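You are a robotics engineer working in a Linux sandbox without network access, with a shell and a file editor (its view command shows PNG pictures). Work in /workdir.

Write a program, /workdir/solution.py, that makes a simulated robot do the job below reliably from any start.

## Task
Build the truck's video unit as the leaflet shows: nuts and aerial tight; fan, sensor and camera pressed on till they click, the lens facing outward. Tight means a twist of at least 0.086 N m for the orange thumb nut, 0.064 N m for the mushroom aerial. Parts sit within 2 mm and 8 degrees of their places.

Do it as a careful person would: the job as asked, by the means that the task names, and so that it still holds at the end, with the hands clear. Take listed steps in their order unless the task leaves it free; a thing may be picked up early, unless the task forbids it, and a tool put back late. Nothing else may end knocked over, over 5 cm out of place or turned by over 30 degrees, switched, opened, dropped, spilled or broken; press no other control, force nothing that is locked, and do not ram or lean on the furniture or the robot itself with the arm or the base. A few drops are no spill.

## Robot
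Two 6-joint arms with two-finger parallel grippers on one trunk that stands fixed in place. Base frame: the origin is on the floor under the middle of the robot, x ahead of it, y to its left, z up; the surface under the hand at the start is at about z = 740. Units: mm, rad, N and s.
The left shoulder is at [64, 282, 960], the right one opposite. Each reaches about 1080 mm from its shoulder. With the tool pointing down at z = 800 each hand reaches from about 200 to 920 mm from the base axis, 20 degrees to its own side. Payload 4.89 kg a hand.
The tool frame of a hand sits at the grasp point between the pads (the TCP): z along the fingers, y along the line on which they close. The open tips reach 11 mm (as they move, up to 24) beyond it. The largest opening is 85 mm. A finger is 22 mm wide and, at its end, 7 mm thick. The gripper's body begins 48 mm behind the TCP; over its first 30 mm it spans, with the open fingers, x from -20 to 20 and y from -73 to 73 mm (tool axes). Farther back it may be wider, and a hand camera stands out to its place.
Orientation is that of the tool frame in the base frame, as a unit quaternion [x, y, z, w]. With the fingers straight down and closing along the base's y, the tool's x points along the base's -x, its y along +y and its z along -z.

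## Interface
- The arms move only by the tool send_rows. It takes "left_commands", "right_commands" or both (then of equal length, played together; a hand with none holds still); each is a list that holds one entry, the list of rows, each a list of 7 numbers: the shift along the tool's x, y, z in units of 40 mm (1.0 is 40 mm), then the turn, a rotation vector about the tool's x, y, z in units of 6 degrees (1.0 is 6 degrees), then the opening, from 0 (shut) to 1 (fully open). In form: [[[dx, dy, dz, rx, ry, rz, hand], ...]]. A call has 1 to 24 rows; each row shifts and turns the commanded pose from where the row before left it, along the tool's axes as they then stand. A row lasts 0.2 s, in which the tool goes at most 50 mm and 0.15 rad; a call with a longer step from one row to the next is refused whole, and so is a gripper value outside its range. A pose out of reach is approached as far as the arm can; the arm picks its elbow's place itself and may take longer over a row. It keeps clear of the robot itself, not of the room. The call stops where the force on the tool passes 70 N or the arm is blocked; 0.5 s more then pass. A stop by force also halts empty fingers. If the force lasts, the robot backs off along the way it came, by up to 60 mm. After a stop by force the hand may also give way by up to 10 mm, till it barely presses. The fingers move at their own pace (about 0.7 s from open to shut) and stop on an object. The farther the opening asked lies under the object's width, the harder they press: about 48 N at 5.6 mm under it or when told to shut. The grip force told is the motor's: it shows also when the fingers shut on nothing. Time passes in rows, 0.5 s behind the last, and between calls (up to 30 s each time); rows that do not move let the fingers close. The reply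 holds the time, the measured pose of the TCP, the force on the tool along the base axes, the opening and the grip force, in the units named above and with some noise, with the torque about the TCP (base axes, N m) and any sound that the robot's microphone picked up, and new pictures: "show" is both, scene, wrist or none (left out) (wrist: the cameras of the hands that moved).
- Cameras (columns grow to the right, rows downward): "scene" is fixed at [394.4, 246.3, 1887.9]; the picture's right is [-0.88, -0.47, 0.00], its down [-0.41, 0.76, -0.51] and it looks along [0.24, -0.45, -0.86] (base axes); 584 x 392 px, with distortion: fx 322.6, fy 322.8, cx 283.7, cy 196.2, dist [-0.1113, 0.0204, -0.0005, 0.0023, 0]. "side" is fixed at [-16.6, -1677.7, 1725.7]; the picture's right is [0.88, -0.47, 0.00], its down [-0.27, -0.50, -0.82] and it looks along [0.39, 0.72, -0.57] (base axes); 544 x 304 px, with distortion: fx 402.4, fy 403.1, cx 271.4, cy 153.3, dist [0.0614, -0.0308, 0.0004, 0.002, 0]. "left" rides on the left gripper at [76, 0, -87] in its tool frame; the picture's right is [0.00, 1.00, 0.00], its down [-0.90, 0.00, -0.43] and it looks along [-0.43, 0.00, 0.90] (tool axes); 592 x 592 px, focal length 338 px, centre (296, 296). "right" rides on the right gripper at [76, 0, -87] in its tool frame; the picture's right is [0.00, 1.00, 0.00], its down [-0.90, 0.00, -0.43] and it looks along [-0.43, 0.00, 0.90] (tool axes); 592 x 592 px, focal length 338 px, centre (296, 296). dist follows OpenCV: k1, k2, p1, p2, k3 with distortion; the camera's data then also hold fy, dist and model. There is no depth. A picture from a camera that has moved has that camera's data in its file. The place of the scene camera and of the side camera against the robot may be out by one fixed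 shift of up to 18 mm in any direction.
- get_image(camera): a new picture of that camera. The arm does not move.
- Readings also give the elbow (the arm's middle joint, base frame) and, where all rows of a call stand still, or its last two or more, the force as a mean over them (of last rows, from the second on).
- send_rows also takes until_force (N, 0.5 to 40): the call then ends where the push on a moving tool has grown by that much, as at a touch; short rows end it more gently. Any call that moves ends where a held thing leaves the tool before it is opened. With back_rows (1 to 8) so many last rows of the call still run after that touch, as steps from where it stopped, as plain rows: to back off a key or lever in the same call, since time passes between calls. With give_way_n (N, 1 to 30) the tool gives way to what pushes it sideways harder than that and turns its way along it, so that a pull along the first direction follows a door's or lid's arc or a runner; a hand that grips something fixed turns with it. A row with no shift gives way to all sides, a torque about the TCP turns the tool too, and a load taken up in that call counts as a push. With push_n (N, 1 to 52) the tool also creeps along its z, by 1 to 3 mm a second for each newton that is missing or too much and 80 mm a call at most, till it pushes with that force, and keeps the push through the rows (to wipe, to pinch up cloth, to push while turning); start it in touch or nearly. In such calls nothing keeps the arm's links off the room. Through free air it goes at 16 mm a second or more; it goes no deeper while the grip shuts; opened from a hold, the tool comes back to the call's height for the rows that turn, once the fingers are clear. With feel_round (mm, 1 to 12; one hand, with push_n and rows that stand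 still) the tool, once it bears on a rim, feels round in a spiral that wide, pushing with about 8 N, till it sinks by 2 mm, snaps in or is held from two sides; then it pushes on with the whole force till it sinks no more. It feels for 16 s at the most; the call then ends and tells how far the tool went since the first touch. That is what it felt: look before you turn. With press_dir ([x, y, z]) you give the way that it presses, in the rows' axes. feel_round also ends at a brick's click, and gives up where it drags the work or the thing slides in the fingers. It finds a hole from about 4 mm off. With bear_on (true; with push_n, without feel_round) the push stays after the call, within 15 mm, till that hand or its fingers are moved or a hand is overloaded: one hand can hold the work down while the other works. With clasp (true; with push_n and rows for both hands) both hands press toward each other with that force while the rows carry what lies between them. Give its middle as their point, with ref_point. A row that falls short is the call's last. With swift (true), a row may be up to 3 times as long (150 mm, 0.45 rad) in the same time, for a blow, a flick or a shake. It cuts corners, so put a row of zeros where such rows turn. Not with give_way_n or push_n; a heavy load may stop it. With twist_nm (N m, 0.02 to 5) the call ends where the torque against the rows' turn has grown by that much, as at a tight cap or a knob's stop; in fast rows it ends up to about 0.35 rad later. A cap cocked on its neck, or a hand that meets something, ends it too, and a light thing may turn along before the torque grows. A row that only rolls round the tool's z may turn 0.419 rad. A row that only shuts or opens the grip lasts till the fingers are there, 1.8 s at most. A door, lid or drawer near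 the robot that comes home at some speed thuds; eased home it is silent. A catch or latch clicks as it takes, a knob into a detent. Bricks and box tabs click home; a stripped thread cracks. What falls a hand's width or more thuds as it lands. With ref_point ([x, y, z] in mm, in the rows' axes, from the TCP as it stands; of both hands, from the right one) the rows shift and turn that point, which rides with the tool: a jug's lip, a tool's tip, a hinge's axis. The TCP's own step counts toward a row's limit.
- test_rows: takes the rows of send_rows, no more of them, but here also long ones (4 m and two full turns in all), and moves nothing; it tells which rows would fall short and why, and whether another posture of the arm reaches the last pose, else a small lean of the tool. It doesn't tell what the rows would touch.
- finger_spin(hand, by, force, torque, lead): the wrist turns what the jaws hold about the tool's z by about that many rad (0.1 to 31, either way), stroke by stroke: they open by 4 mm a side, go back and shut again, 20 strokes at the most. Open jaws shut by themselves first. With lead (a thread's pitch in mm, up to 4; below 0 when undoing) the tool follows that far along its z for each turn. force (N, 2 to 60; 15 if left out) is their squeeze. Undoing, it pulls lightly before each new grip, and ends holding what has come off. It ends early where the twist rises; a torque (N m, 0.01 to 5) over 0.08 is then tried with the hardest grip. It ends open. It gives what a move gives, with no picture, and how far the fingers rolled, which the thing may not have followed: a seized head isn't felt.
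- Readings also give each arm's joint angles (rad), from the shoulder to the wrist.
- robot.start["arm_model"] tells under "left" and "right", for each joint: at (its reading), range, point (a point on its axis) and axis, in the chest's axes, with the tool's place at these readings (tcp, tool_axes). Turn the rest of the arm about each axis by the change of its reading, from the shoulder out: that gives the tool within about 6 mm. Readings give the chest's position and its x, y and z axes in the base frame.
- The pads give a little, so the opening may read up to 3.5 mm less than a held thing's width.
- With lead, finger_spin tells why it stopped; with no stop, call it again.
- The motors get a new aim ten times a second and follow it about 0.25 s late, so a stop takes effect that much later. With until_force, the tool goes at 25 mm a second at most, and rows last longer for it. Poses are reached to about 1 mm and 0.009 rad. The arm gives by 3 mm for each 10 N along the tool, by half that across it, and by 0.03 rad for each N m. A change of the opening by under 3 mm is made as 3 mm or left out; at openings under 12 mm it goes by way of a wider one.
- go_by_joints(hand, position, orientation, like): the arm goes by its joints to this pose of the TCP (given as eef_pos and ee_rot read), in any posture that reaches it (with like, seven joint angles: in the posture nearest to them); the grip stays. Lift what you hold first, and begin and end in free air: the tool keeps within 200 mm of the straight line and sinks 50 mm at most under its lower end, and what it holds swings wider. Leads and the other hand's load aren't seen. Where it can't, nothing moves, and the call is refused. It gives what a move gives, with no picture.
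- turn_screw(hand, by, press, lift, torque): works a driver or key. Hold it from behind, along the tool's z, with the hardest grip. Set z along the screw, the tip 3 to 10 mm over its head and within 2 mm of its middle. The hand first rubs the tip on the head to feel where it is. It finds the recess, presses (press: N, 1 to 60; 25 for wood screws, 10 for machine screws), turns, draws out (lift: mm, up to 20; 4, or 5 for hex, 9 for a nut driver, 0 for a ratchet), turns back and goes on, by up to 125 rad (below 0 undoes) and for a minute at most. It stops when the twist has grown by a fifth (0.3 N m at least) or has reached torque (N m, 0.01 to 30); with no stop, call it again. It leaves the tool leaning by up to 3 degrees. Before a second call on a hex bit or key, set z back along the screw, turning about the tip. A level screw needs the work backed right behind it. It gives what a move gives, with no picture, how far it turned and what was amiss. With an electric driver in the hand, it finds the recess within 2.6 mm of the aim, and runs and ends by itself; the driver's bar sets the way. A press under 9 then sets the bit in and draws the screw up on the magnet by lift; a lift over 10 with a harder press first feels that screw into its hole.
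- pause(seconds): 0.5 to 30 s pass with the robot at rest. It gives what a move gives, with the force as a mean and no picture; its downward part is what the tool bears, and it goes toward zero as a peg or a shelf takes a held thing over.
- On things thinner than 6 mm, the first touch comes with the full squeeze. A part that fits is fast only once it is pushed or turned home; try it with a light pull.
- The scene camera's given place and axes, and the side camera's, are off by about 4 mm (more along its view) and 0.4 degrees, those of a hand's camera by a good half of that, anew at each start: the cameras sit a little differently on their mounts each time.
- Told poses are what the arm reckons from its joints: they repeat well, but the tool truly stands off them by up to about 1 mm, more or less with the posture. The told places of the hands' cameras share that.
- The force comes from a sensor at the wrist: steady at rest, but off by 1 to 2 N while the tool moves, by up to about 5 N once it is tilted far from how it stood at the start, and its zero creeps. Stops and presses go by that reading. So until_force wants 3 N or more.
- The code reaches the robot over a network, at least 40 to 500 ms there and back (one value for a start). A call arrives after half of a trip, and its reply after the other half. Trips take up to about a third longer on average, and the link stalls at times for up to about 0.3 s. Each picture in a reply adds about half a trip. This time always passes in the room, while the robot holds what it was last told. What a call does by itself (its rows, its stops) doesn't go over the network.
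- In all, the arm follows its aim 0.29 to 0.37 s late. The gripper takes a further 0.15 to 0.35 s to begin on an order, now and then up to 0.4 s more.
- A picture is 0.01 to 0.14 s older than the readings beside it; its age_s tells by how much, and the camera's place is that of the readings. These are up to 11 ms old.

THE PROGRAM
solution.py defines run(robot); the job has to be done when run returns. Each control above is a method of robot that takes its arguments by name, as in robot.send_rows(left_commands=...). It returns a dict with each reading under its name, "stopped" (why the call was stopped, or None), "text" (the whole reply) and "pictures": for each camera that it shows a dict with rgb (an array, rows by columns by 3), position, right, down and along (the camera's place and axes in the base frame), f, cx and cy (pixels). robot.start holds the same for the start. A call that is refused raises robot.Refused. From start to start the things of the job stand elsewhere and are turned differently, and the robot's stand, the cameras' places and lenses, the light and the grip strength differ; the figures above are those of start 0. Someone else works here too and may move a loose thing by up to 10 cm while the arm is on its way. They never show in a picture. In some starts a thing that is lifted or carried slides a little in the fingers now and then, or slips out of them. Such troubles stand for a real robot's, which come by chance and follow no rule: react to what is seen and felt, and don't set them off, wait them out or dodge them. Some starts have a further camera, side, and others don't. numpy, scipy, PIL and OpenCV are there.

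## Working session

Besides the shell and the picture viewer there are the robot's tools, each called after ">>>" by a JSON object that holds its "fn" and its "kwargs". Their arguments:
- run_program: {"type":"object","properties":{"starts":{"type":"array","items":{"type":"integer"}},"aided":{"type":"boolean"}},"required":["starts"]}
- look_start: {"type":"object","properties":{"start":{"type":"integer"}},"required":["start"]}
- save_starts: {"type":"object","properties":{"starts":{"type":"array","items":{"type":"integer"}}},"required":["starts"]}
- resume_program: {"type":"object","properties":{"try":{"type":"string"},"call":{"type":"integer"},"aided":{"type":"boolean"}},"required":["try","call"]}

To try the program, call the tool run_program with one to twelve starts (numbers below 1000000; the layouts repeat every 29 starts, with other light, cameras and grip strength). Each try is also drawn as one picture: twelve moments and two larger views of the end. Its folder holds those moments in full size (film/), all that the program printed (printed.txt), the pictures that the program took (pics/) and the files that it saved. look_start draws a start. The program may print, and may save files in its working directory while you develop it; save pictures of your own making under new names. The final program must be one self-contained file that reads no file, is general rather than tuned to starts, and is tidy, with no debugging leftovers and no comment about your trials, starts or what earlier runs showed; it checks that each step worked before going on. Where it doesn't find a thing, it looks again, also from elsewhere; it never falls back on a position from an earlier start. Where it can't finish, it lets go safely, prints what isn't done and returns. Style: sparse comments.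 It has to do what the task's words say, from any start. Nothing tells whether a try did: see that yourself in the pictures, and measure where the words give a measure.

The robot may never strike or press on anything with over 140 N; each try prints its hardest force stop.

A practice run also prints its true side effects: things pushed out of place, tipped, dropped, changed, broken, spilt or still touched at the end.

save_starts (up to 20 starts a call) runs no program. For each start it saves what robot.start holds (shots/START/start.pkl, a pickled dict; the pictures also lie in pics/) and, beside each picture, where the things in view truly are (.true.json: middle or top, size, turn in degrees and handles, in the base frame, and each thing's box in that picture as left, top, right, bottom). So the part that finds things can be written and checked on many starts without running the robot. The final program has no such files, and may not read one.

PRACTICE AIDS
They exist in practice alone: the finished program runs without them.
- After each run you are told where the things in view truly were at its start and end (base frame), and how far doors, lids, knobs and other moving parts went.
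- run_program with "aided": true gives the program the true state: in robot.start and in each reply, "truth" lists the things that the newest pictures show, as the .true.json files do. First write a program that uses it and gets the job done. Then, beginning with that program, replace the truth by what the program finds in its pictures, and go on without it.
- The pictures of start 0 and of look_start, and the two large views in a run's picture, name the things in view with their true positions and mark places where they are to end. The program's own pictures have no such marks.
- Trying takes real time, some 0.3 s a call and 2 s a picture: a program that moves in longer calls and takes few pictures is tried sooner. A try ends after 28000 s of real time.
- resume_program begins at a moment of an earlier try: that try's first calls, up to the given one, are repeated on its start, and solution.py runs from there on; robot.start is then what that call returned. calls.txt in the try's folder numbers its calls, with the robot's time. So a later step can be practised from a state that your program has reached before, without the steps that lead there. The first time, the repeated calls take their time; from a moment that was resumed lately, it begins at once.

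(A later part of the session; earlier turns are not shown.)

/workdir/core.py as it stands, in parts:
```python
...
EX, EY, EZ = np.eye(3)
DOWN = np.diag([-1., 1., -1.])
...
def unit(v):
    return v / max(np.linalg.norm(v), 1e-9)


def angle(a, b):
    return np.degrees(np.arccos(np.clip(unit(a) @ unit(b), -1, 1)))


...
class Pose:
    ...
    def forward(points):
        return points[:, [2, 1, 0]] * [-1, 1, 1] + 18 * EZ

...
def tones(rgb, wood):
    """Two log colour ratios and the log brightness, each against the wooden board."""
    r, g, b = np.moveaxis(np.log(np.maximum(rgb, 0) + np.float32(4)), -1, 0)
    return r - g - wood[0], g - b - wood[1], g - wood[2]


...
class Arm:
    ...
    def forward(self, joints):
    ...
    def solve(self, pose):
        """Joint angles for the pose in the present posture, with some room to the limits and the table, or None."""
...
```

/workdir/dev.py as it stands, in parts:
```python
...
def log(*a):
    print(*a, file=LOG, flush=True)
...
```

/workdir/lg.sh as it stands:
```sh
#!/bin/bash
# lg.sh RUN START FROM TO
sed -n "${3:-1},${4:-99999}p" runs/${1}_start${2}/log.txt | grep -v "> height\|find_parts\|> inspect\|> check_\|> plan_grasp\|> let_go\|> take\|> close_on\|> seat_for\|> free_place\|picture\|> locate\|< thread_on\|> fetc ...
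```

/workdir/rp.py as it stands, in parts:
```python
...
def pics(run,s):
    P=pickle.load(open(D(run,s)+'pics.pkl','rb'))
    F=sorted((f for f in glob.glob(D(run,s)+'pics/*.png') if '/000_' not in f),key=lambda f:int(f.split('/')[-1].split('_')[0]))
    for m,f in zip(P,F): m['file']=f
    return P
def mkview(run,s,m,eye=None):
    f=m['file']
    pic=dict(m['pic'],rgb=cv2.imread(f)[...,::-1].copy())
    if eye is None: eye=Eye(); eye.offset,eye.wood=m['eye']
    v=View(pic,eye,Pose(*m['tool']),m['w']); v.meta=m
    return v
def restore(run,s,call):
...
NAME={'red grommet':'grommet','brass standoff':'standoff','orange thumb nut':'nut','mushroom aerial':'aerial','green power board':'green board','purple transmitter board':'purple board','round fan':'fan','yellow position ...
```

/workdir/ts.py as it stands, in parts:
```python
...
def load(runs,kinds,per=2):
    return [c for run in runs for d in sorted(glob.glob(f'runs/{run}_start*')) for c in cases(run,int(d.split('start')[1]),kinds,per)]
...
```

View /workdir/v/a.png

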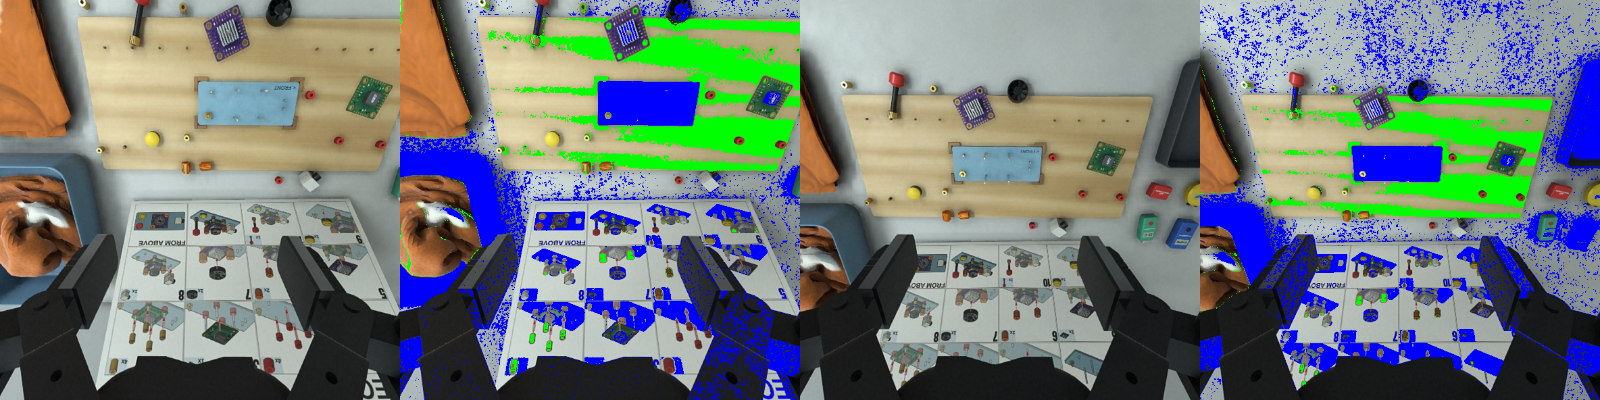

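```bash
cd /workdir && cat > m2.py <<'E'
from rp import *
W=[]
for d in sorted(glob.glob('runs/0[12]*_start*')):
    try: P=pickle.load(open(d+'/pics.pkl','rb'))
    except Exception: continue
    for side in ('left','right'):
        w=[m['eye'][1] for m in P if m['side']==side and 'eye' in m]
        if w and abs(w[-1]-[.18,.36,4.85]).max()>1e-4: W.append((int(d.split('start')[1]),side=='left',*w[-1]))
W=np.array(list({w[:2]:w for w in W}.values())); print(len(W))
for q in (0,1,5,50,95,99,100): print(q,np.percentile(W[:,2:],q,0))
print(W[:,2:].std(0), np.corrcoef(W[:,2:].T))
E
python m2.py; ls shots | wc -l; ls shots | sort -n | tr '\n' ' '; ls shots/0 shots/0/pics
```

```text
244
0 [0.04 0.22 4.51]
1 [0.11 0.28 4.58]
5 [0.14 0.3  4.66]
50 [0.19 0.37 4.87]
95 [0.25 0.42 5.07]
99 [0.3  0.46 5.15]
100 [0.32 0.47 5.32]
[0.04 0.04 0.13] [[ 1.    0.71 -0.26]
 [ 0.71  1.   -0.31]
 [-0.26 -0.31  1.  ]]
29
0 1 2 3 4 5 6 7 8 9 10 11 12 13 14 15 16 17 18 19 20 21 22 23 24 25 26 27 28 shots/0:
pics
start.pkl

shots/0/pics:
000_left.json
000_left.png
000_left.true.json
000_right.json
000_right.png
000_right.true.json
000_scene.json
000_scene.png
000_scene.true.json
000_side.json
000_side.png
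000_side.true.json
```

```bash
cd /workdir && for s in 156 161; do grep -n "blocked" runs/026_start$s/log.txt | cut -c1-60; done; n=$(grep -n "blocked" runs/026_start156/log.txt | head -1 | cut -d: -f1); W=200 ./lg.sh 026 156 $((n-28)) $((n+6))
```

```text
399:      #233 t339.0  left=17 -> [889.4, 360.0, 860.9] F[-0
400:!!! TROUBLE the left arm was stopped: stopped in row 9 (
463:      #270 t416.1  left=9 -> [872.8, 355.2, 841.7] F[0.0
464:!!! TROUBLE the left arm was stopped: stopped in row 7 (
1854:      #1036 t1834.5  right=3 -> [776.1, -106.8, 789.0] 
1855:!!! TROUBLE the right arm was stopped: stopped in row 3
#219 t312.6 left=1 -> [767.8, 113.6, 838.4] F[0.1, 0.1, -0.4] w24.8 
DROP green board [-60. 2. 0.]
!!! TROUBLE dropped green board
> recover []
#220 t313.6 left=1 -> [767.8, 113.6, 838.4] F[0.1, 0.0, -0.4] w24.8 
CHECKPOINT call 220 step 4 t314 cpu 28
> install []
> search [green board]
#221 t316.6 left=11 -> [756.9, 68.6, 892.3] F[-0.2, -0.1, -0.6] w85.3 
#224 t319.3 left=3 -> [838.3, 158.4, 892.5] F[0.0, -0.3, -0.8] w85.3 
> note 
< note [<green board 886.5 340.5 765.5 ax[ 0.17 -0.36 -0.92] s0.25 low754.7>, <purple board 827.0 -82.2 752.5 ax[ 0. -0. 1.] s0.24 low746.5>, <aerial 684.9 37.2 756.4 ax[0.49 0.87 0.06] s0.41 low746.5
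#227 t329.0 left=5 -> [954.5, 340.3, 846.7] F[0.1, 0.2, -1.0] w85.3 
#230 t331.6 left=2 -> [885.8, 310.2, 847.0] F[-0.3, -0.1, -0.8] w85.3 
> note 
< note [<green board 895.0 361.6 763.8 ax[-0.11 0.91 -0.4 ] s0.19 low740.6>]
< inspect [<green board 895.0 361.6 763.8 ax[-0.11 0.91 -0.4 ] s0.19 low740.6>]
< locate <green board 895.0 361.6 763.8 ax[-0.11 0.91 -0.4 ] s0.19 low740.6> truth [768.0, 113.0, 765.0] tilt 0 yaw -91.0
< plan_grasp G(P(895.4 369.6 789.0|z[ 0.03 -0.62 -0.79] h-82) w52 cost29.6 risk0.9)
#233 t339.0 left=17 -> [889.4, 360.0, 860.9] F[-0.3, -1.4, -1.4] w59.2 the left forearm leant on something, up to 25 N | stops so far: 1 | stopped in row 9: the arm was blocked (forearm on something o
!!! TROUBLE the left arm was stopped: stopped in row 9 : the arm was blocked (forearm on something outside) SYNC
> recover []
#234 t340.0 left=1 -> [889.5, 360.0, 860.8] F[-0.5, -0.3, -1.2] w59.2 the left forearm leant on something, up to 11 N | stops so far: 1
CHECKPOINT call 234 step 4 t340 cpu 38
> install []
```

```bash
cd /workdir && W=260 ./lg.sh 026 161 1825 1862; W=260 ./lg.sh 026 156 440 466; grep -l "leant on\|blocked" runs/0[12]*/log.txt
```

```text
#1021 t1808.7 right=3 -> [818.7, -73.0, 831.8] F[0.1, 0.1, -0.8] w31.1 
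#1022 t1813.2 right=19 -> [883.0, -34.5, 846.7] F[-0.2, -0.5, -0.9] w85.1 
#1025 t1815.6 right=2 -> [814.4, -62.0, 846.8] F[-0.2, -0.2, -1.0] w85.1 
> note 
< note [<sensor 834.8 -77.4 757.7 ax[ 0.86 -0.5 0.14] s0.37 low744.8>]
< inspect [<sensor 834.8 -77.4 757.7 ax[ 0.86 -0.5 0.14] s0.37 low744.8>]
< locate <sensor 834.8 -77.4 757.7 ax[ 0.86 -0.5 0.14] s0.37 low744.8> truth [833.0, -77.0, 758.0] tilt 86 yaw -132.0
< plan_grasp G(P(836.3 -82.6 777.4|z[-0.33 0.37 -0.87] h157) w24 cost6.7 risk0.0)
#1028 t1821.0 right=13 -> [847.0, -95.0, 844.5] F[-1.3, 0.9, -0.1] w31.6 
#1029 t1821.9 right=1 -> [847.4, -94.5, 805.4] F[-1.3, 0.1, -1.0] w31.6 
#1030 t1824.9 right=11 until_force=4 -> [836.6, -82.3, 777.7] F[-0.5, 0.1, 0.3] w31.6 
#1031 t1826.2 right=1 -> [836.6, -82.2, 777.8] F[-0.8, 0.2, 0.2] w23.5 
< close_on <sensor -6.1 -0.0 19.8 ax[-0.81 -0. -0.59] s0.00 low8.0>
> put_aside []
< free_place P(790.9 -97.4 755.2|z[0.03 0.02 1. ] h20)
> set_down [P(790.9 -97.4 755.2|z[0.03 0.02 1. ] h20)]
#1032 t1827.5 right=3 -> [836.4, -82.5, 843.4] F[-1.4, 0.4, -1.4] w23.5 
#1033 t1831.8 right=17 -> [774.5, -107.3, 832.0] F[0.0, 0.6, -1.2] w23.5 
< check_hold <sensor -4.4 0.1 19.9 ax[-0.86 0. -0.52] s0.23 low7.9>
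#1036 t1834.5 right=3 -> [776.1, -106.8, 789.0] F[-0.1, 0.9, -1.4] w23.5 the right forearm leant on something, up to 27 N | stops so far: 1 | stopped in row 3 (right hand): the arm was blocked (forearm on something outside) SYNC
!!! TROUBLE the right arm was stopped: stopped in row 3 (right hand): the arm was blocked (forearm on something outside) SYNC
> recover []
#1037 t1835.9 right=3 -> [776.0, -106.8, 836.0] F[0.4, 1.1, -1.6] w23.5 stops so far: 1
CHECKPOINT call 1037 step 13 t1836 cpu 156
> install []
> thread_on [Step('sensor', 58, -17, 0, 2, 5, 7.5)]
> put_aside []
CHECKPOINT call 257 step 4 t387 cpu 51
> install []
> search [green board]
#258 t390.8 left=13 -> [886.2, 308.6, 891.4] F[0.0, 0.1, -0.7] w84.7 stops so far: 1
#261 t393.6 left=3 -> [896.1, 398.8, 891.5] F[-0.5, 0.1, -0.3] w84.7 stops so far: 1
> note 
< note [<green board 890.7 359.6 770.5 ax[ 0.15 -0.94 -0.3 ] s0.19 low744.5>, <nut 843.2 153.2 748.3 ax[-0.5 0.86 -0.05] s0.54 low739.8>]
#264 t401.6 left=6 -> [923.7, 311.1, 846.5] F[-0.2, 0.2, -0.2] w84.7 stops so far: 1
#267 t404.2 left=2 -> [854.1, 338.1, 846.4] F[-0.3, -0.2, -0.4] w84.7 stops so far: 1
> note 
< note [<green board 894.8 363.8 777.3 ax[-0.1 0.88 -0.47] s0.22 low756.0>]
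< inspect [<green board 894.8 363.8 777.3 ax[-0.1 0.88 -0.47] s0.22 low756.0>]
< locate <green board 894.8 363.8 777.3 ax[-0.1 0.88 -0.47] s0.22 low756.0> truth [768.0, 113.0, 765.0] tilt 0 yaw -91.0
< plan_grasp G(P(893.6 377.5 788.3|z[ 0.03 -0.47 -0.88] h96) w18 cost31.2 risk0.0)
#270 t416.1 left=9 -> [872.8, 355.2, 841.7] F[0.0, 0.0, -0.8] w25.2 the left forearm leant on something, up to 19 N | stops so far: 2 | stopped in row 7: the arm was blocked (forearm on something outside) SYNC
!!! TROUBLE the left arm was stopped: stopped in row 7 : the arm was blocked (forearm on something outside) SYNC
> recover []
#271 t417.1 left=1 -> [872.8, 355.3, 841.8] F[0.0, 0.1, -0.9] w25.2 stops so far: 2
runs/026_start156/log.txt
runs/026_start161/log.txt
```

View /workdir/runs/026_start156/film.png

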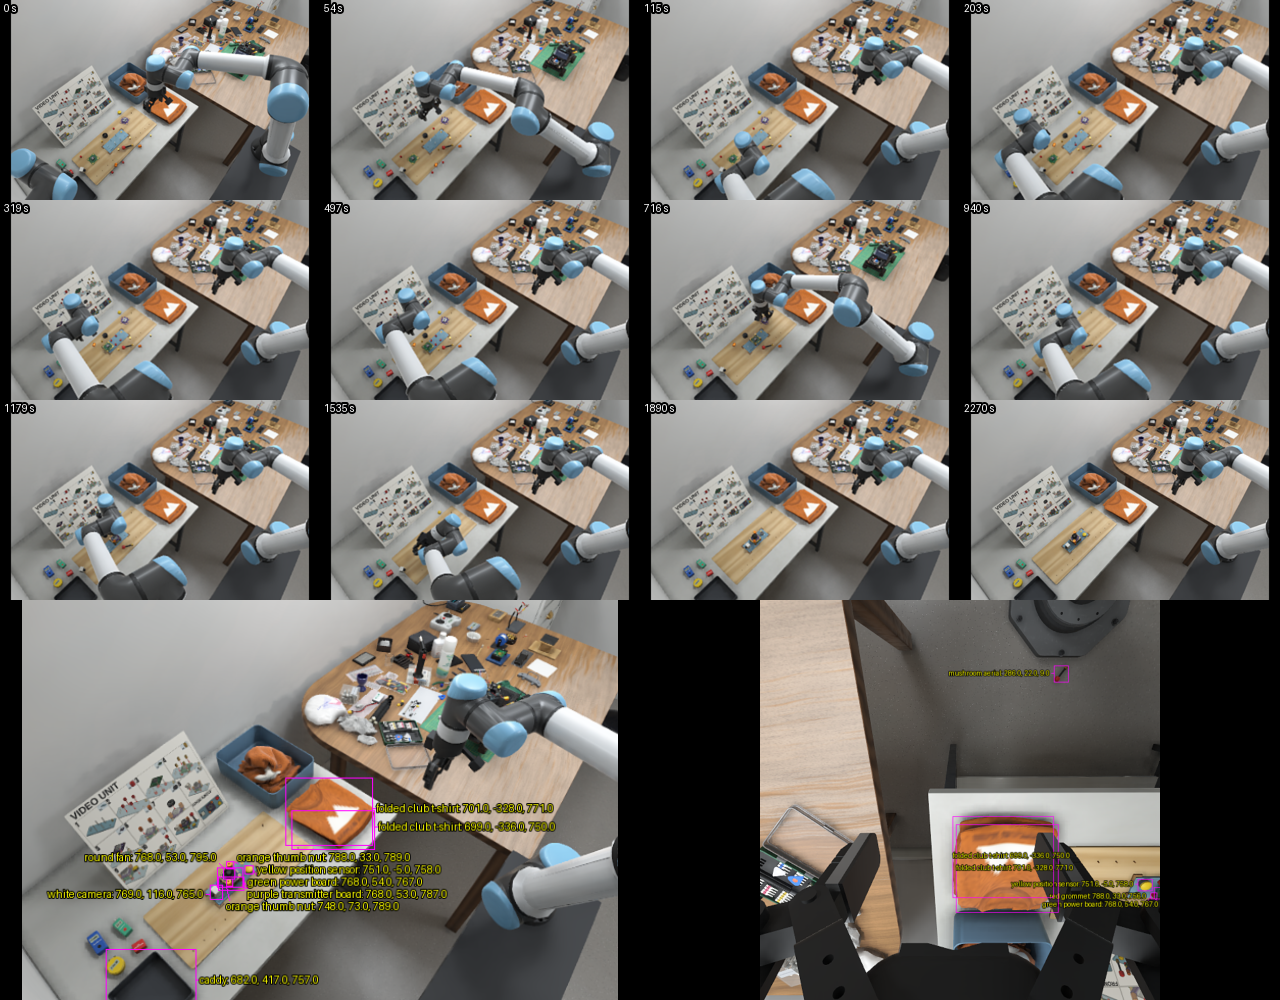

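```bash
cd /workdir && cat > m3.py <<'E'
from rp import *
def show(run,s,call,side,R,t):
    job=restore(run,s,call); arm=job.arms[side]; q=arm.solve(Pose(R,t)); tool,piv,ax=arm.forward(q)
    print(s,'mount',job.mount.t,'z',R[:,2]); print(piv); print(ax)
def fromzh(z,h):
    z=unit(np.array(z)); x=np.array([np.cos(np.radians(h)),np.sin(np.radians(h)),0]); x[2]=-(x@z)/z[2]; x=unit(x); return np.c_[x,np.cross(z,x),z]
show('026',156,233,'left',fromzh([.03,-.62,-.79],-82),[889.4,360,860.9])
show('026',156,233,'left',fromzh([.03,-.47,-.88],96),[872.8,355.2,841.7])
P=pics('026',161); m=[m for m in P if 1033<m['n']<=1036][-1]
show('026',161,1036,'right',m['tool'][0],[776.1,-106.8,789])
print(m['file'])
E
python m3.py; grep -n "aerial" runs/026_start156/log.txt | grep -o "^[0-9]*:\|<aerial [^>]*>" | paste - - | awk 'NR%3==1' | head -30
```

```text
156 mount [765.64  54.34 751.51] z [ 0.03 -0.62 -0.79]
[[  60.08  419.99  959.9 ]
 [  96.98  286.98  959.9 ]
 [ 398.3   506.67 1202.32]
 [ 753.24  605.27 1068.27]
 [ 787.2   482.9  1068.28]
 [ 885.12  447.62  972.56]]
[[ 0.    0.   -1.  ]
 [-0.27  0.96  0.  ]
 [-0.27  0.96 -0.  ]
 [ 0.27 -0.96  0.  ]
 [ 0.95  0.26 -0.17]
 [-0.03  0.62  0.79]]
156 mount [765.64  54.34 751.51] z [ 0.03 -0.47 -0.88]
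[[  60.08  419.99  959.9 ]
 [  91.2   285.51  959.9 ]
 [ 389.21  489.07 1219.85]
 [ 739.56  570.26 1063.84]
 [ 768.2   446.53 1063.84]
 [ 868.26  421.99  966.99]]
[[ 0.    0.   -1.  ]
 [-0.23  0.97  0.  ]
 [-0.23  0.97  0.  ]
 [ 0.23 -0.97 -0.  ]
 [ 0.97  0.22 -0.09]
 [-0.03  0.47  0.88]]
161 mount [762.23  52.88 751.16] z [ 0.69  0.39 -0.61]
[[  59.82 -419.91  960.2 ]
 [  39.34 -283.41  960.2 ]
 [ 396.74 -362.32 1212.78]
 [ 565.6  -336.99  859.91]
 [ 546.76 -211.42  859.91]
 [ 678.53 -162.64  875.76]]
[[ 0.    0.    1.  ]
 [-0.15  0.99  0.  ]
 [-0.15  0.99  0.  ]
 [ 0.15 -0.99 -0.  ]
 [-0.63 -0.09 -0.77]
 [ 0.69  0.39 -0.61]]
/workdir/runs/026_start161/pics/1099_right.png
30:	<aerial 682.9 36.9 755.1 ax[0.48 0.87 0.06] s0.46 low745.2>
97:	<aerial 684.3 37.5 756.5 ax[0.49 0.87 0.06] s0.34 low746.6>
513:	<aerial 684.9 37.2 755.3 ax[0.49 0.87 0.08] s0.42 low745.7>
<aerial 685.0 37.3 755.1 ax[0.5  0.87 0.04] s0.41 low744.8>	<aerial 685.0 37.4 756.4 ax[0.49 0.87 0.06] s0.41 low746.5>
711:	<aerial 684.9 37.5 756.5 ax[0.49 0.87 0.07] s0.40 low746.8>
<aerial 684.7 37.0 756.4 ax[0.5  0.87 0.06] s0.33 low746.5>	729:
<aerial 684.6 37.0 752.0 ax[0.49 0.87 0.06] s0.47 low742.1>	1084:
<aerial 686.9 36.0 756.5 ax[0.5  0.86 0.06] s0.37 low746.5>	2028:
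2057:	2072:
2109:	2124:
2161:	2176:
2213:	2228:
```

```bash
cd /workdir && cat > m3.py <<'E'
from rp import *
from multiprocessing import Pool
def fromzh(z,h):
    z=unit(np.array(z)); x=np.array([np.cos(np.radians(h)),np.sin(np.radians(h)),0]); x[2]=-(x@z)/z[2]; x=unit(x); return np.c_[x,np.cross(z,x),z]
def one(d):
    run,s=d[5:8],int(d.split('start')[1]); out=[]
    try: job=restore(run,s,0); P={m['n']:m for m in pickle.load(open(d+'/pics.pkl','rb'))}
    except Exception as e: return []
    def add(side,R,t,what):
        arm=job.arms[side]; q=arm.solve(Pose(R,t))
        if q is not None: out.append((run,s,side,what,arm.forward(q)[1],job.mount.t.copy(),angle(R[:,2],-EZ)))
    R=None; ctx=''; G=None
    for l in open(d+'/log.txt'):
        t=l.strip()
        if t.startswith('> '):
            w=t.split()[1]
            if w in('set_down','thread_on','inspect','confirm','take','search','tighten','press','recover'): ctx=w; R=None
        g=re.match(r'#(\d+) picture (\w+)',t)
        if g and int(g[1]) in P: R=P[int(g[1])]['tool'][0]; add(g[2],*P[int(g[1])]['tool'],'look')
        g=re.match(r'< plan_grasp G\(P\((.*?)\|z\[(.*?)\] h(-?\d+)',t)
        if g: R=fromzh(np.array(g[2].split(),float),float(g[3]))
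        g=re.match(r'#\d+ t\S+ +(left|right)=\d+ until_force=\S+ -> \[(.*?)\]',t)
        if g and R is not None and ctx in('set_down','thread_on','take'): add(g[1],R,np.array(g[2].split(','),float),ctx)
    add('left',DOWN,np.array([430,430,1050.]),'park')
    return out
if __name__=='__main__':
    with Pool(2) as p: R=sum(p.map(one,sorted(glob.glob('runs/02[0-6]_start*'))),[])
    pickle.dump(R,open('piv.pkl','wb')); print(len(R))
    print('park',[r for r in R if r[3]=='park'][0][4])
    R=[r for r in R if r[3]!='park']
    print('highest y'); 
    for r in sorted(R,key=lambda r:-r[4][3:,1].max())[:14]: print(r[:4],r[4][3],r[5][:2],round(r[6]))
    print('lowest z')
    for r in sorted(R,key=lambda r:r[4][3,2])[:25]: print(r[:4],r[4][3]-r[5]*[1,1,0],r[4][5,2].round(),round(r[6]))
    N=[r for r in R if r[0] in('020','021','023') and r[3]!='look']
    print(np.percentile([r[4][3,2] for r in N],[0,.5,2,5,20]),np.percentile([r[4][5,2] for r in N],[0,.5,2,5,20]))
E
time python m3.py
```

```text
12150
park [[  60.08  420.09  960.1 ]
 [ 113.54  292.81  960.1 ]
 [ -67.2   359.11 1361.04]
 [ 288.67  508.38 1292.05]
 [ 337.85  391.25 1292.05]
 [ 430.05  429.97 1192.05]]
highest y
('026', 156, 'left', 'look') [ 778.53  519.21 1133.13] [766.22  54.68] 0
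('025', 144, 'left', 'look') [ 661.67  519.09 1088.35] [666.06  55.48] 0
('025', 141, 'left', 'look') [ 664.11  516.34 1133.26] [764.51  56.14] 0
('025', 141, 'left', 'look') [ 664.11  515.54 1133.26] [764.51  56.14] 0
('025', 141, 'left', 'set_down') [784.9  512.35 977.24] [764.51  56.14] 52
('026', 156, 'left', 'look') [ 779.78  511.7  1132.88] [766.22  54.68] 0
('025', 141, 'left', 'look') [ 782.85  511.61 1040.51] [764.51  56.14] 52
('025', 148, 'left', 'look') [672.08 511.53 999.45] [713.71  54.75] 52
('025', 141, 'left', 'look') [ 530.16  511.49 1133.26] [764.51  56.14] 0
('026', 156, 'left', 'look') [ 781.06  511.07 1132.92] [766.22  54.68] 0
('025', 148, 'left', 'set_down') [673.51 510.8  936.67] [713.71  54.75] 52
('025', 144, 'left', 'look') [ 676.64  510.44 1134.47] [666.06  55.48] 0
('025', 141, 'left', 'look') [ 531.    510.2  1132.79] [764.51  56.14] 0
('025', 144, 'left', 'look') [ 675.83  509.34 1133.64] [666.06  55.48] 0
lowest z
('026', 161, 'right', 'set_down') [-209.86 -377.27  841.53] 857.0 52
('024', 213, 'left', 'set_down') [-237.59  359.95  842.23] 855.0 52
('026', 161, 'left', 'set_down') [-219.92  298.46  844.76] 862.0 52
('025', 143, 'left', 'set_down') [-272.46  364.41  848.52] 850.0 55
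('025', 147, 'left', 'set_down') [-264.66  369.36  848.86] 859.0 51
('026', 159, 'left', 'set_down') [-195.68  204.97  849.73] 856.0 53
('020', 103, 'left', 'set_down') [-252.69  229.43  850.15] 857.0 52
('023', 219, 'left', 'set_down') [-250.93  232.03  851.02] 857.0 52
('025', 147, 'left', 'set_down') [-261.35  348.48  851.64] 853.0 55
('021', 132, 'left', 'set_down') [-253.79  245.58  853.24] 858.0 51
('025', 147, 'left', 'set_down') [-263.91  368.84  854.39] 866.0 52
('025', 151, 'left', 'set_down') [-211.35  360.19  854.93] 868.0 52
('026', 156, 'left', 'set_down') [-218.38  190.93  855.36] 858.0 52
('021', 119, 'left', 'set_down') [-152.4   174.71  855.68] 858.0 52
('025', 148, 'left', 'set_down') [-152.94  173.98  855.69] 857.0 52
('025', 143, 'left', 'set_down') [-217.52  274.13  856.81] 863.0 48
('026', 153, 'left', 'set_down') [-204.07  176.68  857.92] 856.0 52
('025', 149, 'right', 'set_down') [-229.94 -291.13  858.32] 866.0 49
('026', 153, 'left', 'set_down') [-184.75  181.95  859.02] 857.0 52
('021', 119, 'left', 'thread_on') [-226.94  122.02  859.45] 868.0 50
('025', 151, 'left', 'thread_on') [-215.91  124.54  860.04] 866.0 50
('026', 156, 'right', 'set_down') [-192.83 -200.75  860.15] 856.0 52
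('021', 122, 'left', 'thread_on') [-215.54  126.82  860.75] 867.0 50
('026', 157, 'left', 'set_down') [-176.11  176.92  860.82] 863.0 52
('025', 150, 'left', 'set_down') [-183.44  192.04  860.89] 864.0 52
[ 850.15  866.28  892.1   908.65 1009.33] [855.69 866.36 884.29 897.69 913.19]
real	0m7.488s
user	0m13.818s
sys	0m0.068s
```

```bash
cd /workdir && python -c "
import cv2,glob,numpy as np
a=cv2.imread('runs/026_start156/pics/000_scene.png'); f=glob.glob('runs/026_start156/pics/000_side.png') or glob.glob('runs/026_start15*/pics/000_side.png'); b=cv2.imread(f[0]); print(f[0])
l=cv2.imread('runs/026_start156/pics/000_left.png')
cv2.imwrite('v/a.png',np.hstack([cv2.resize(b,(1060,592)),l]))"
```

```text
runs/026_start156/pics/000_side.png
```

View /workdir/v/a.png

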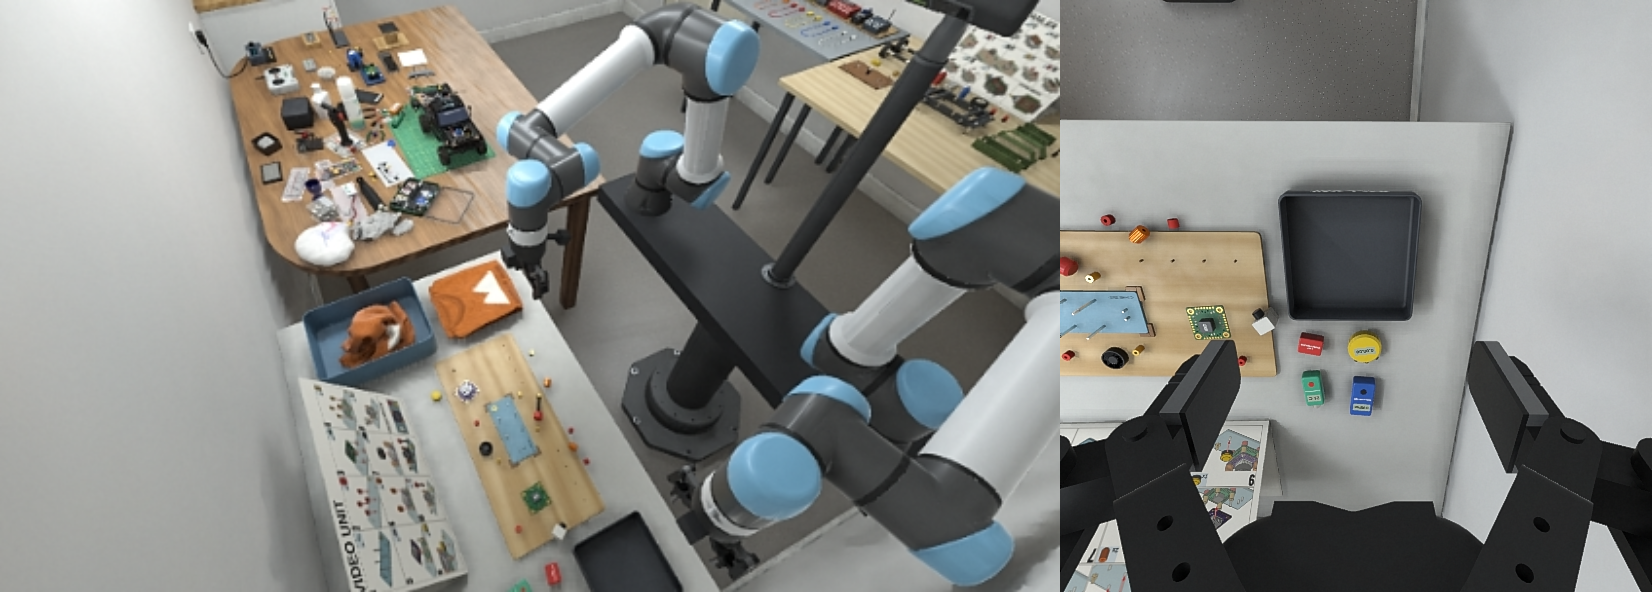

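```bash
cd /workdir && cat > m4.py <<'E'
from rp import *
import sys
run,s,kind=sys.argv[1],int(sys.argv[2]),sys.argv[3]
last=None
for m in pics(run,s):
    T=[t for t in m['truth'] or [] if NAME.get(t['name'])==kind]
    if T:
        c=np.array(T[0]['centre'])
        if last is None or np.linalg.norm(c-last)>2.5 and not (m['held'] and m['held'][0]==kind): print(m['n'],c,T[0]['tilt'],m['ctx'][-2:]); last=c
        ln=m['n']
print('last seen',ln)
E
python m4.py 026 156 aerial; python m4.py 026 162 fan;  python m4.py 026 161 fan; python dr.py 026 fan sensor green purple
```

```text
5 [683.  37. 755.] 86 []
586 [686.  36. 755.] 85 ['locate', 'inspect']
719 [286.  22.   9.] 85 ['locate', 'search']
last seen 1303
5 [670. 175. 751.] 0 []
579 [560. -20. 756.] 180 ['locate', 'search']
612 [550. 188. 762.] 86 ['locate', 'inspect']
630 [561. 190. 751.] 0 ['locate', 'inspect']
646 [529.  56. 780.] 60 ['locate', 'search']
854 [490.  60. 751.] 180 ['put_aside', 'set_down']
last seen 895
5 [880. -36. 751.] 20 []
615 [839.  53. 751.] 0 ['locate', 'inspect']
629 [758.  69. 802.] 28 ['locate', 'search']
665 [781. 188. 751.] 0 ['locate', 'inspect']
679 [710.  40. 751.] 180 ['locate', 'search']
734 [712.  37. 751.] 180 ['locate', 'search']
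837 [776. 205. 762.] 85 ['locate', 'inspect']
857 [763. 202. 751.] 180 ['locate', 'inspect']
876 [734. 232. 762.] 84 ['locate', 'inspect']
895 [733. 249. 751.] 0 ['locate', 'inspect']
1123 [738. 249. 751.] 0 ['install', 'confirm']
last seen 1123
fan 154 562 [43 28  5] 0 S
fan 159 630 [-22 -64   0] 0 S,aside
fan 159 672 [ 41 -55   0] 0 S
fan 154 582 [ 75 -52   3] 8 S
fan 155 553 [45 -6  9] 14 S,aside
fan 155 591 [-57 -38   5] 17 S
fan 158 563 [49 33  6] 22 S
fan 160 625 [-61 -15  10] 23 S
fan 157 565 [-51  -4  11] 24 aside,S,aside
fan 153 588 [47 17 11] 25 S,aside
fan 161 625 [-16  -5  51] 28 S,aside
fan 162 642 [ -2 -35  29] 60 S*,GAVEUP
fan 157 634 [ 7 45 11] 86 S,aside
fan 164 572 [46  6 16] 88 S,there is no way to take ,S,there is no way to take ,S,there is no way to take ,S,S,there is no way to take ,
fan 158 583 [ 48 -10  10] 164 S,aside,aside,aside
fan 160 567 [-79  -4   4] 169 S,aside,aside
fan 153 530 [-62  26   5] 180 S,aside,aside
fan 156 655 [-57 -81  -1] 180 S,aside,aside
fan 156 715 [ 12 -63  -1] 180 S,aside,aside,aside,aside, could not be taken t,S,aside,aside
fan 161 675 [ 14 -53   0] 180 S,there is no way to take ,fingers met something ov,S,there is no way to take ,aside,S,there is no way to take
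fan 162 575 [74 -4  5] 180 S,aside,aside
green  156 219 [-59   2  13] 0 S,left arm was stopped: st,S,fingers did not get ,S,left arm was stopped: st,S,S,S
green  159 227 [-48  53   9] 6 S
green  162 198 [16 55  4] 6 S
green  155 176 [-55 -36   6] 9 S
green  161 240 [ 50 -10  14] 12 S
green  157 205 [-49  -9  13] 14 S
green  158 180 [ 53 -32   9] 17 S
green  153 178 [ 57 -31   9] 18 S
green  160 217 [-9 47  8] 18 S
green  164 216 [-36   5  21] 43 S,aside
green  154 185 [42 16 24] 50 S,aside
purple 160 392 [-11 -63   4] 0 S
purple 154 370 [ 49 -12  15] 13 S
purple 158 367 [ 84 -15  11] 14 S
purple 155 376 [-66  31  12] 15 S
purple 153 342 [-51 -30  17] 16 S
purple 162 371 [-82 -53  14] 17 S
purple 157 378 [ 53 -33  13] 18 S
purple 164 402 [51 36 14] 23 S
purple 156 480 [-44  35  24] 32 S,aside
purple 161 415 [-43  11  25] 44 S,aside
purple 159 412 [-68  -3   9] 147 S,aside
sensor 153 698 [-2  8 57] 0 S
sensor 156 947 [-48 -58   3] 0 S
sensor 157 761 [-53 -23   7] 0 S
sensor 157 785 [17 87  2] 0 S
sensor 158 727 [-5 -4 57] 0 S,S
sensor 158 779 [ 8 -2 57] 0 S
sensor 160 719 [-43  84   1] 0 S
sensor 162 771 [42 14  7] 0 S
sensor 162 793 [50 58  2] 0 S
sensor 164 866 [ -59 -100    1] 0 S
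sensor 160 743 [16  9 55] 8 S
sensor 164 825 [ 41 -36   5] 22 S,aside
sensor 154 678 [-39 -11  12] 86 S,there is no way to take ,S,there is no way to take ,S,there is no way to take ,S,S,there is no way to take ,
sensor 155 696 [40 20 12] 90 S,there is no way to take ,aside,there is no way to take ,aside,there is no way to take ,S,S,there is no way t
sensor 159 767 [-40  11  12] 90 S,there is no way to take ,S,there is no way to take ,S,there is no way to take ,S,S,there is no way to take ,
sensor 161 992 [52 39  5] 149 S,aside,aside,right arm was stopped: s,aside, does not reach it,S
sensor 153 724 [45 26  7] 180 S,aside,aside,aside
sensor 156 971 [54  1  6] 180 S,there is no way to take ,S,there is no way to take ,S,aside,aside,aside
```

```bash
cd /workdir && cat > m2.py <<'E'
from rp import *
R=[]
for d in sorted(glob.glob('runs/0[12]*_start*')):
    run,s=d[5:8],int(d.split('start')[1])
    try: P=pics(run,s)
    except Exception: continue
    P=[m for m in P if m['side']=='right' and 'eye' in m and 'file' in m]
    if not P or P[0]['n']>10 or abs(P[-1]['eye'][1]-[.18,.36,4.85]).max()<1e-4: continue
    v=mkview(run,s,P[0]); px=np.float32(v.rgb[v.hidden==0][::7]); T=np.array(tones(px,np.zeros(3)))
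    med=np.median(T,1); m=med[:2]
    for r in (.2,.12,.08,.06): m=np.median(T[:2,np.hypot(*(T[:2].T-m).T)<r],1)
    R.append((s,*P[-1]['eye'][1],*med,*m))
R=np.array(list({r[0]:r for r in R}.values())); print(len(R))
for name,E in (('none',R[:,1:3]),('median',R[:,1:3]-R[:,4:6]),('mode',R[:,1:3]-R[:,7:9])):
    print(name,E.std(0)); print(np.percentile(E,[0,5,50,95,100],0).T)
E
time python m2.py
```

```text
122
none [0.04 0.04]
[[0.11 0.14 0.19 0.26 0.32]
 [0.28 0.31 0.37 0.45 0.47]]
median [0.02 0.02]
[[0.08 0.11 0.15 0.16 0.16]
 [0.22 0.24 0.28 0.29 0.3 ]]
mode [0.01 0.01]
[[0.11 0.15 0.16 0.17 0.18]
 [0.27 0.28 0.29 0.3  0.31]]
real	0m5.529s
user	0m4.967s
sys	0m0.271s
```

>>> {"fn": "save_starts", "kwargs": {"starts": [1000,1001,1002,1003,1004,1005,1006,1007,1008,1009,1010,1011,1012,1013,1014,1015,1016,1017,1018,163]}}

```text
shots/1000: start.pkl, pics/000_scene.true.json, pics/000_right.true.json, pics/000_left.true.json, pics/000_side.true.json
shots/1001: start.pkl, pics/000_scene.true.json, pics/000_right.true.json, pics/000_left.true.json, pics/000_side.true.json
shots/1002: start.pkl, pics/000_scene.true.json, pics/000_right.true.json, pics/000_left.true.json, pics/000_side.true.json
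shots/1003: start.pkl, pics/000_scene.true.json, pics/000_right.true.json, pics/000_left.true.json, pics/000_side.true.json
shots/1004: start.pkl, pics/000_scene.true.json, pics/000_right.true.json, pics/000_left.true.json, pics/000_side.true.json
shots/1005: start.pkl, pics/000_scene.true.json, pics/000_right.true.json, pics/000_left.true.json, pics/000_side.true.json
shots/1006: start.pkl, pics/000_scene.true.json, pics/000_right.true.json, pics/000_left.true.json, pics/000_side.true.json
shots/1007: start.pkl, pics/000_scene.true.json, pics/000_right.true.json, pics/000_left.true.json, pics/000_side.true.json
shots/1008: start.pkl, pics/000_scene.true.json, pics/000_right.true.json, pics/000_left.true.json, pics/000_side.true.json
shots/1009: start.pkl, pics/000_scene.true.json, pics/000_right.true.json, pics/000_left.true.json, pics/000_side.true.json
shots/1010: start.pkl, pics/000_scene.true.json, pics/000_right.true.json, pics/000_left.true.json, pics/000_side.true.json
shots/1011: start.pkl, pics/000_scene.true.json, pics/000_right.true.json, pics/000_left.true.json, pics/000_side.true.json
shots/1012: start.pkl, pics/000_scene.true.json, pics/000_right.true.json, pics/000_left.true.json, pics/000_side.true.json
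shots/1013: start.pkl, pics/000_scene.true.json, pics/000_right.true.json, pics/000_left.true.json, pics/000_side.true.json
shots/1014: start.pkl, pics/000_scene.true.json, pics/000_right.true.json, pics/000_left.true.json, pics/000_side.true.json
shots/1015: start.pkl, pics/000_scene.true.json, pics/000_right.true.json, pics/000_left.true.json, pics/000_side.true.json
shots/1016: start.pkl, pics/000_scene.true.json, pics/000_right.true.json, pics/000_left.true.json, pics/000_side.true.json
shots/1017: start.pkl, pics/000_scene.true.json, pics/000_right.true.json, pics/000_left.true.json, pics/000_side.true.json
shots/1018: start.pkl, pics/000_scene.true.json, pics/000_right.true.json, pics/000_left.true.json, pics/000_side.true.json
shots/163: start.pkl, pics/000_scene.true.json, pics/000_right.true.json, pics/000_left.true.json, pics/000_side.true.json
```

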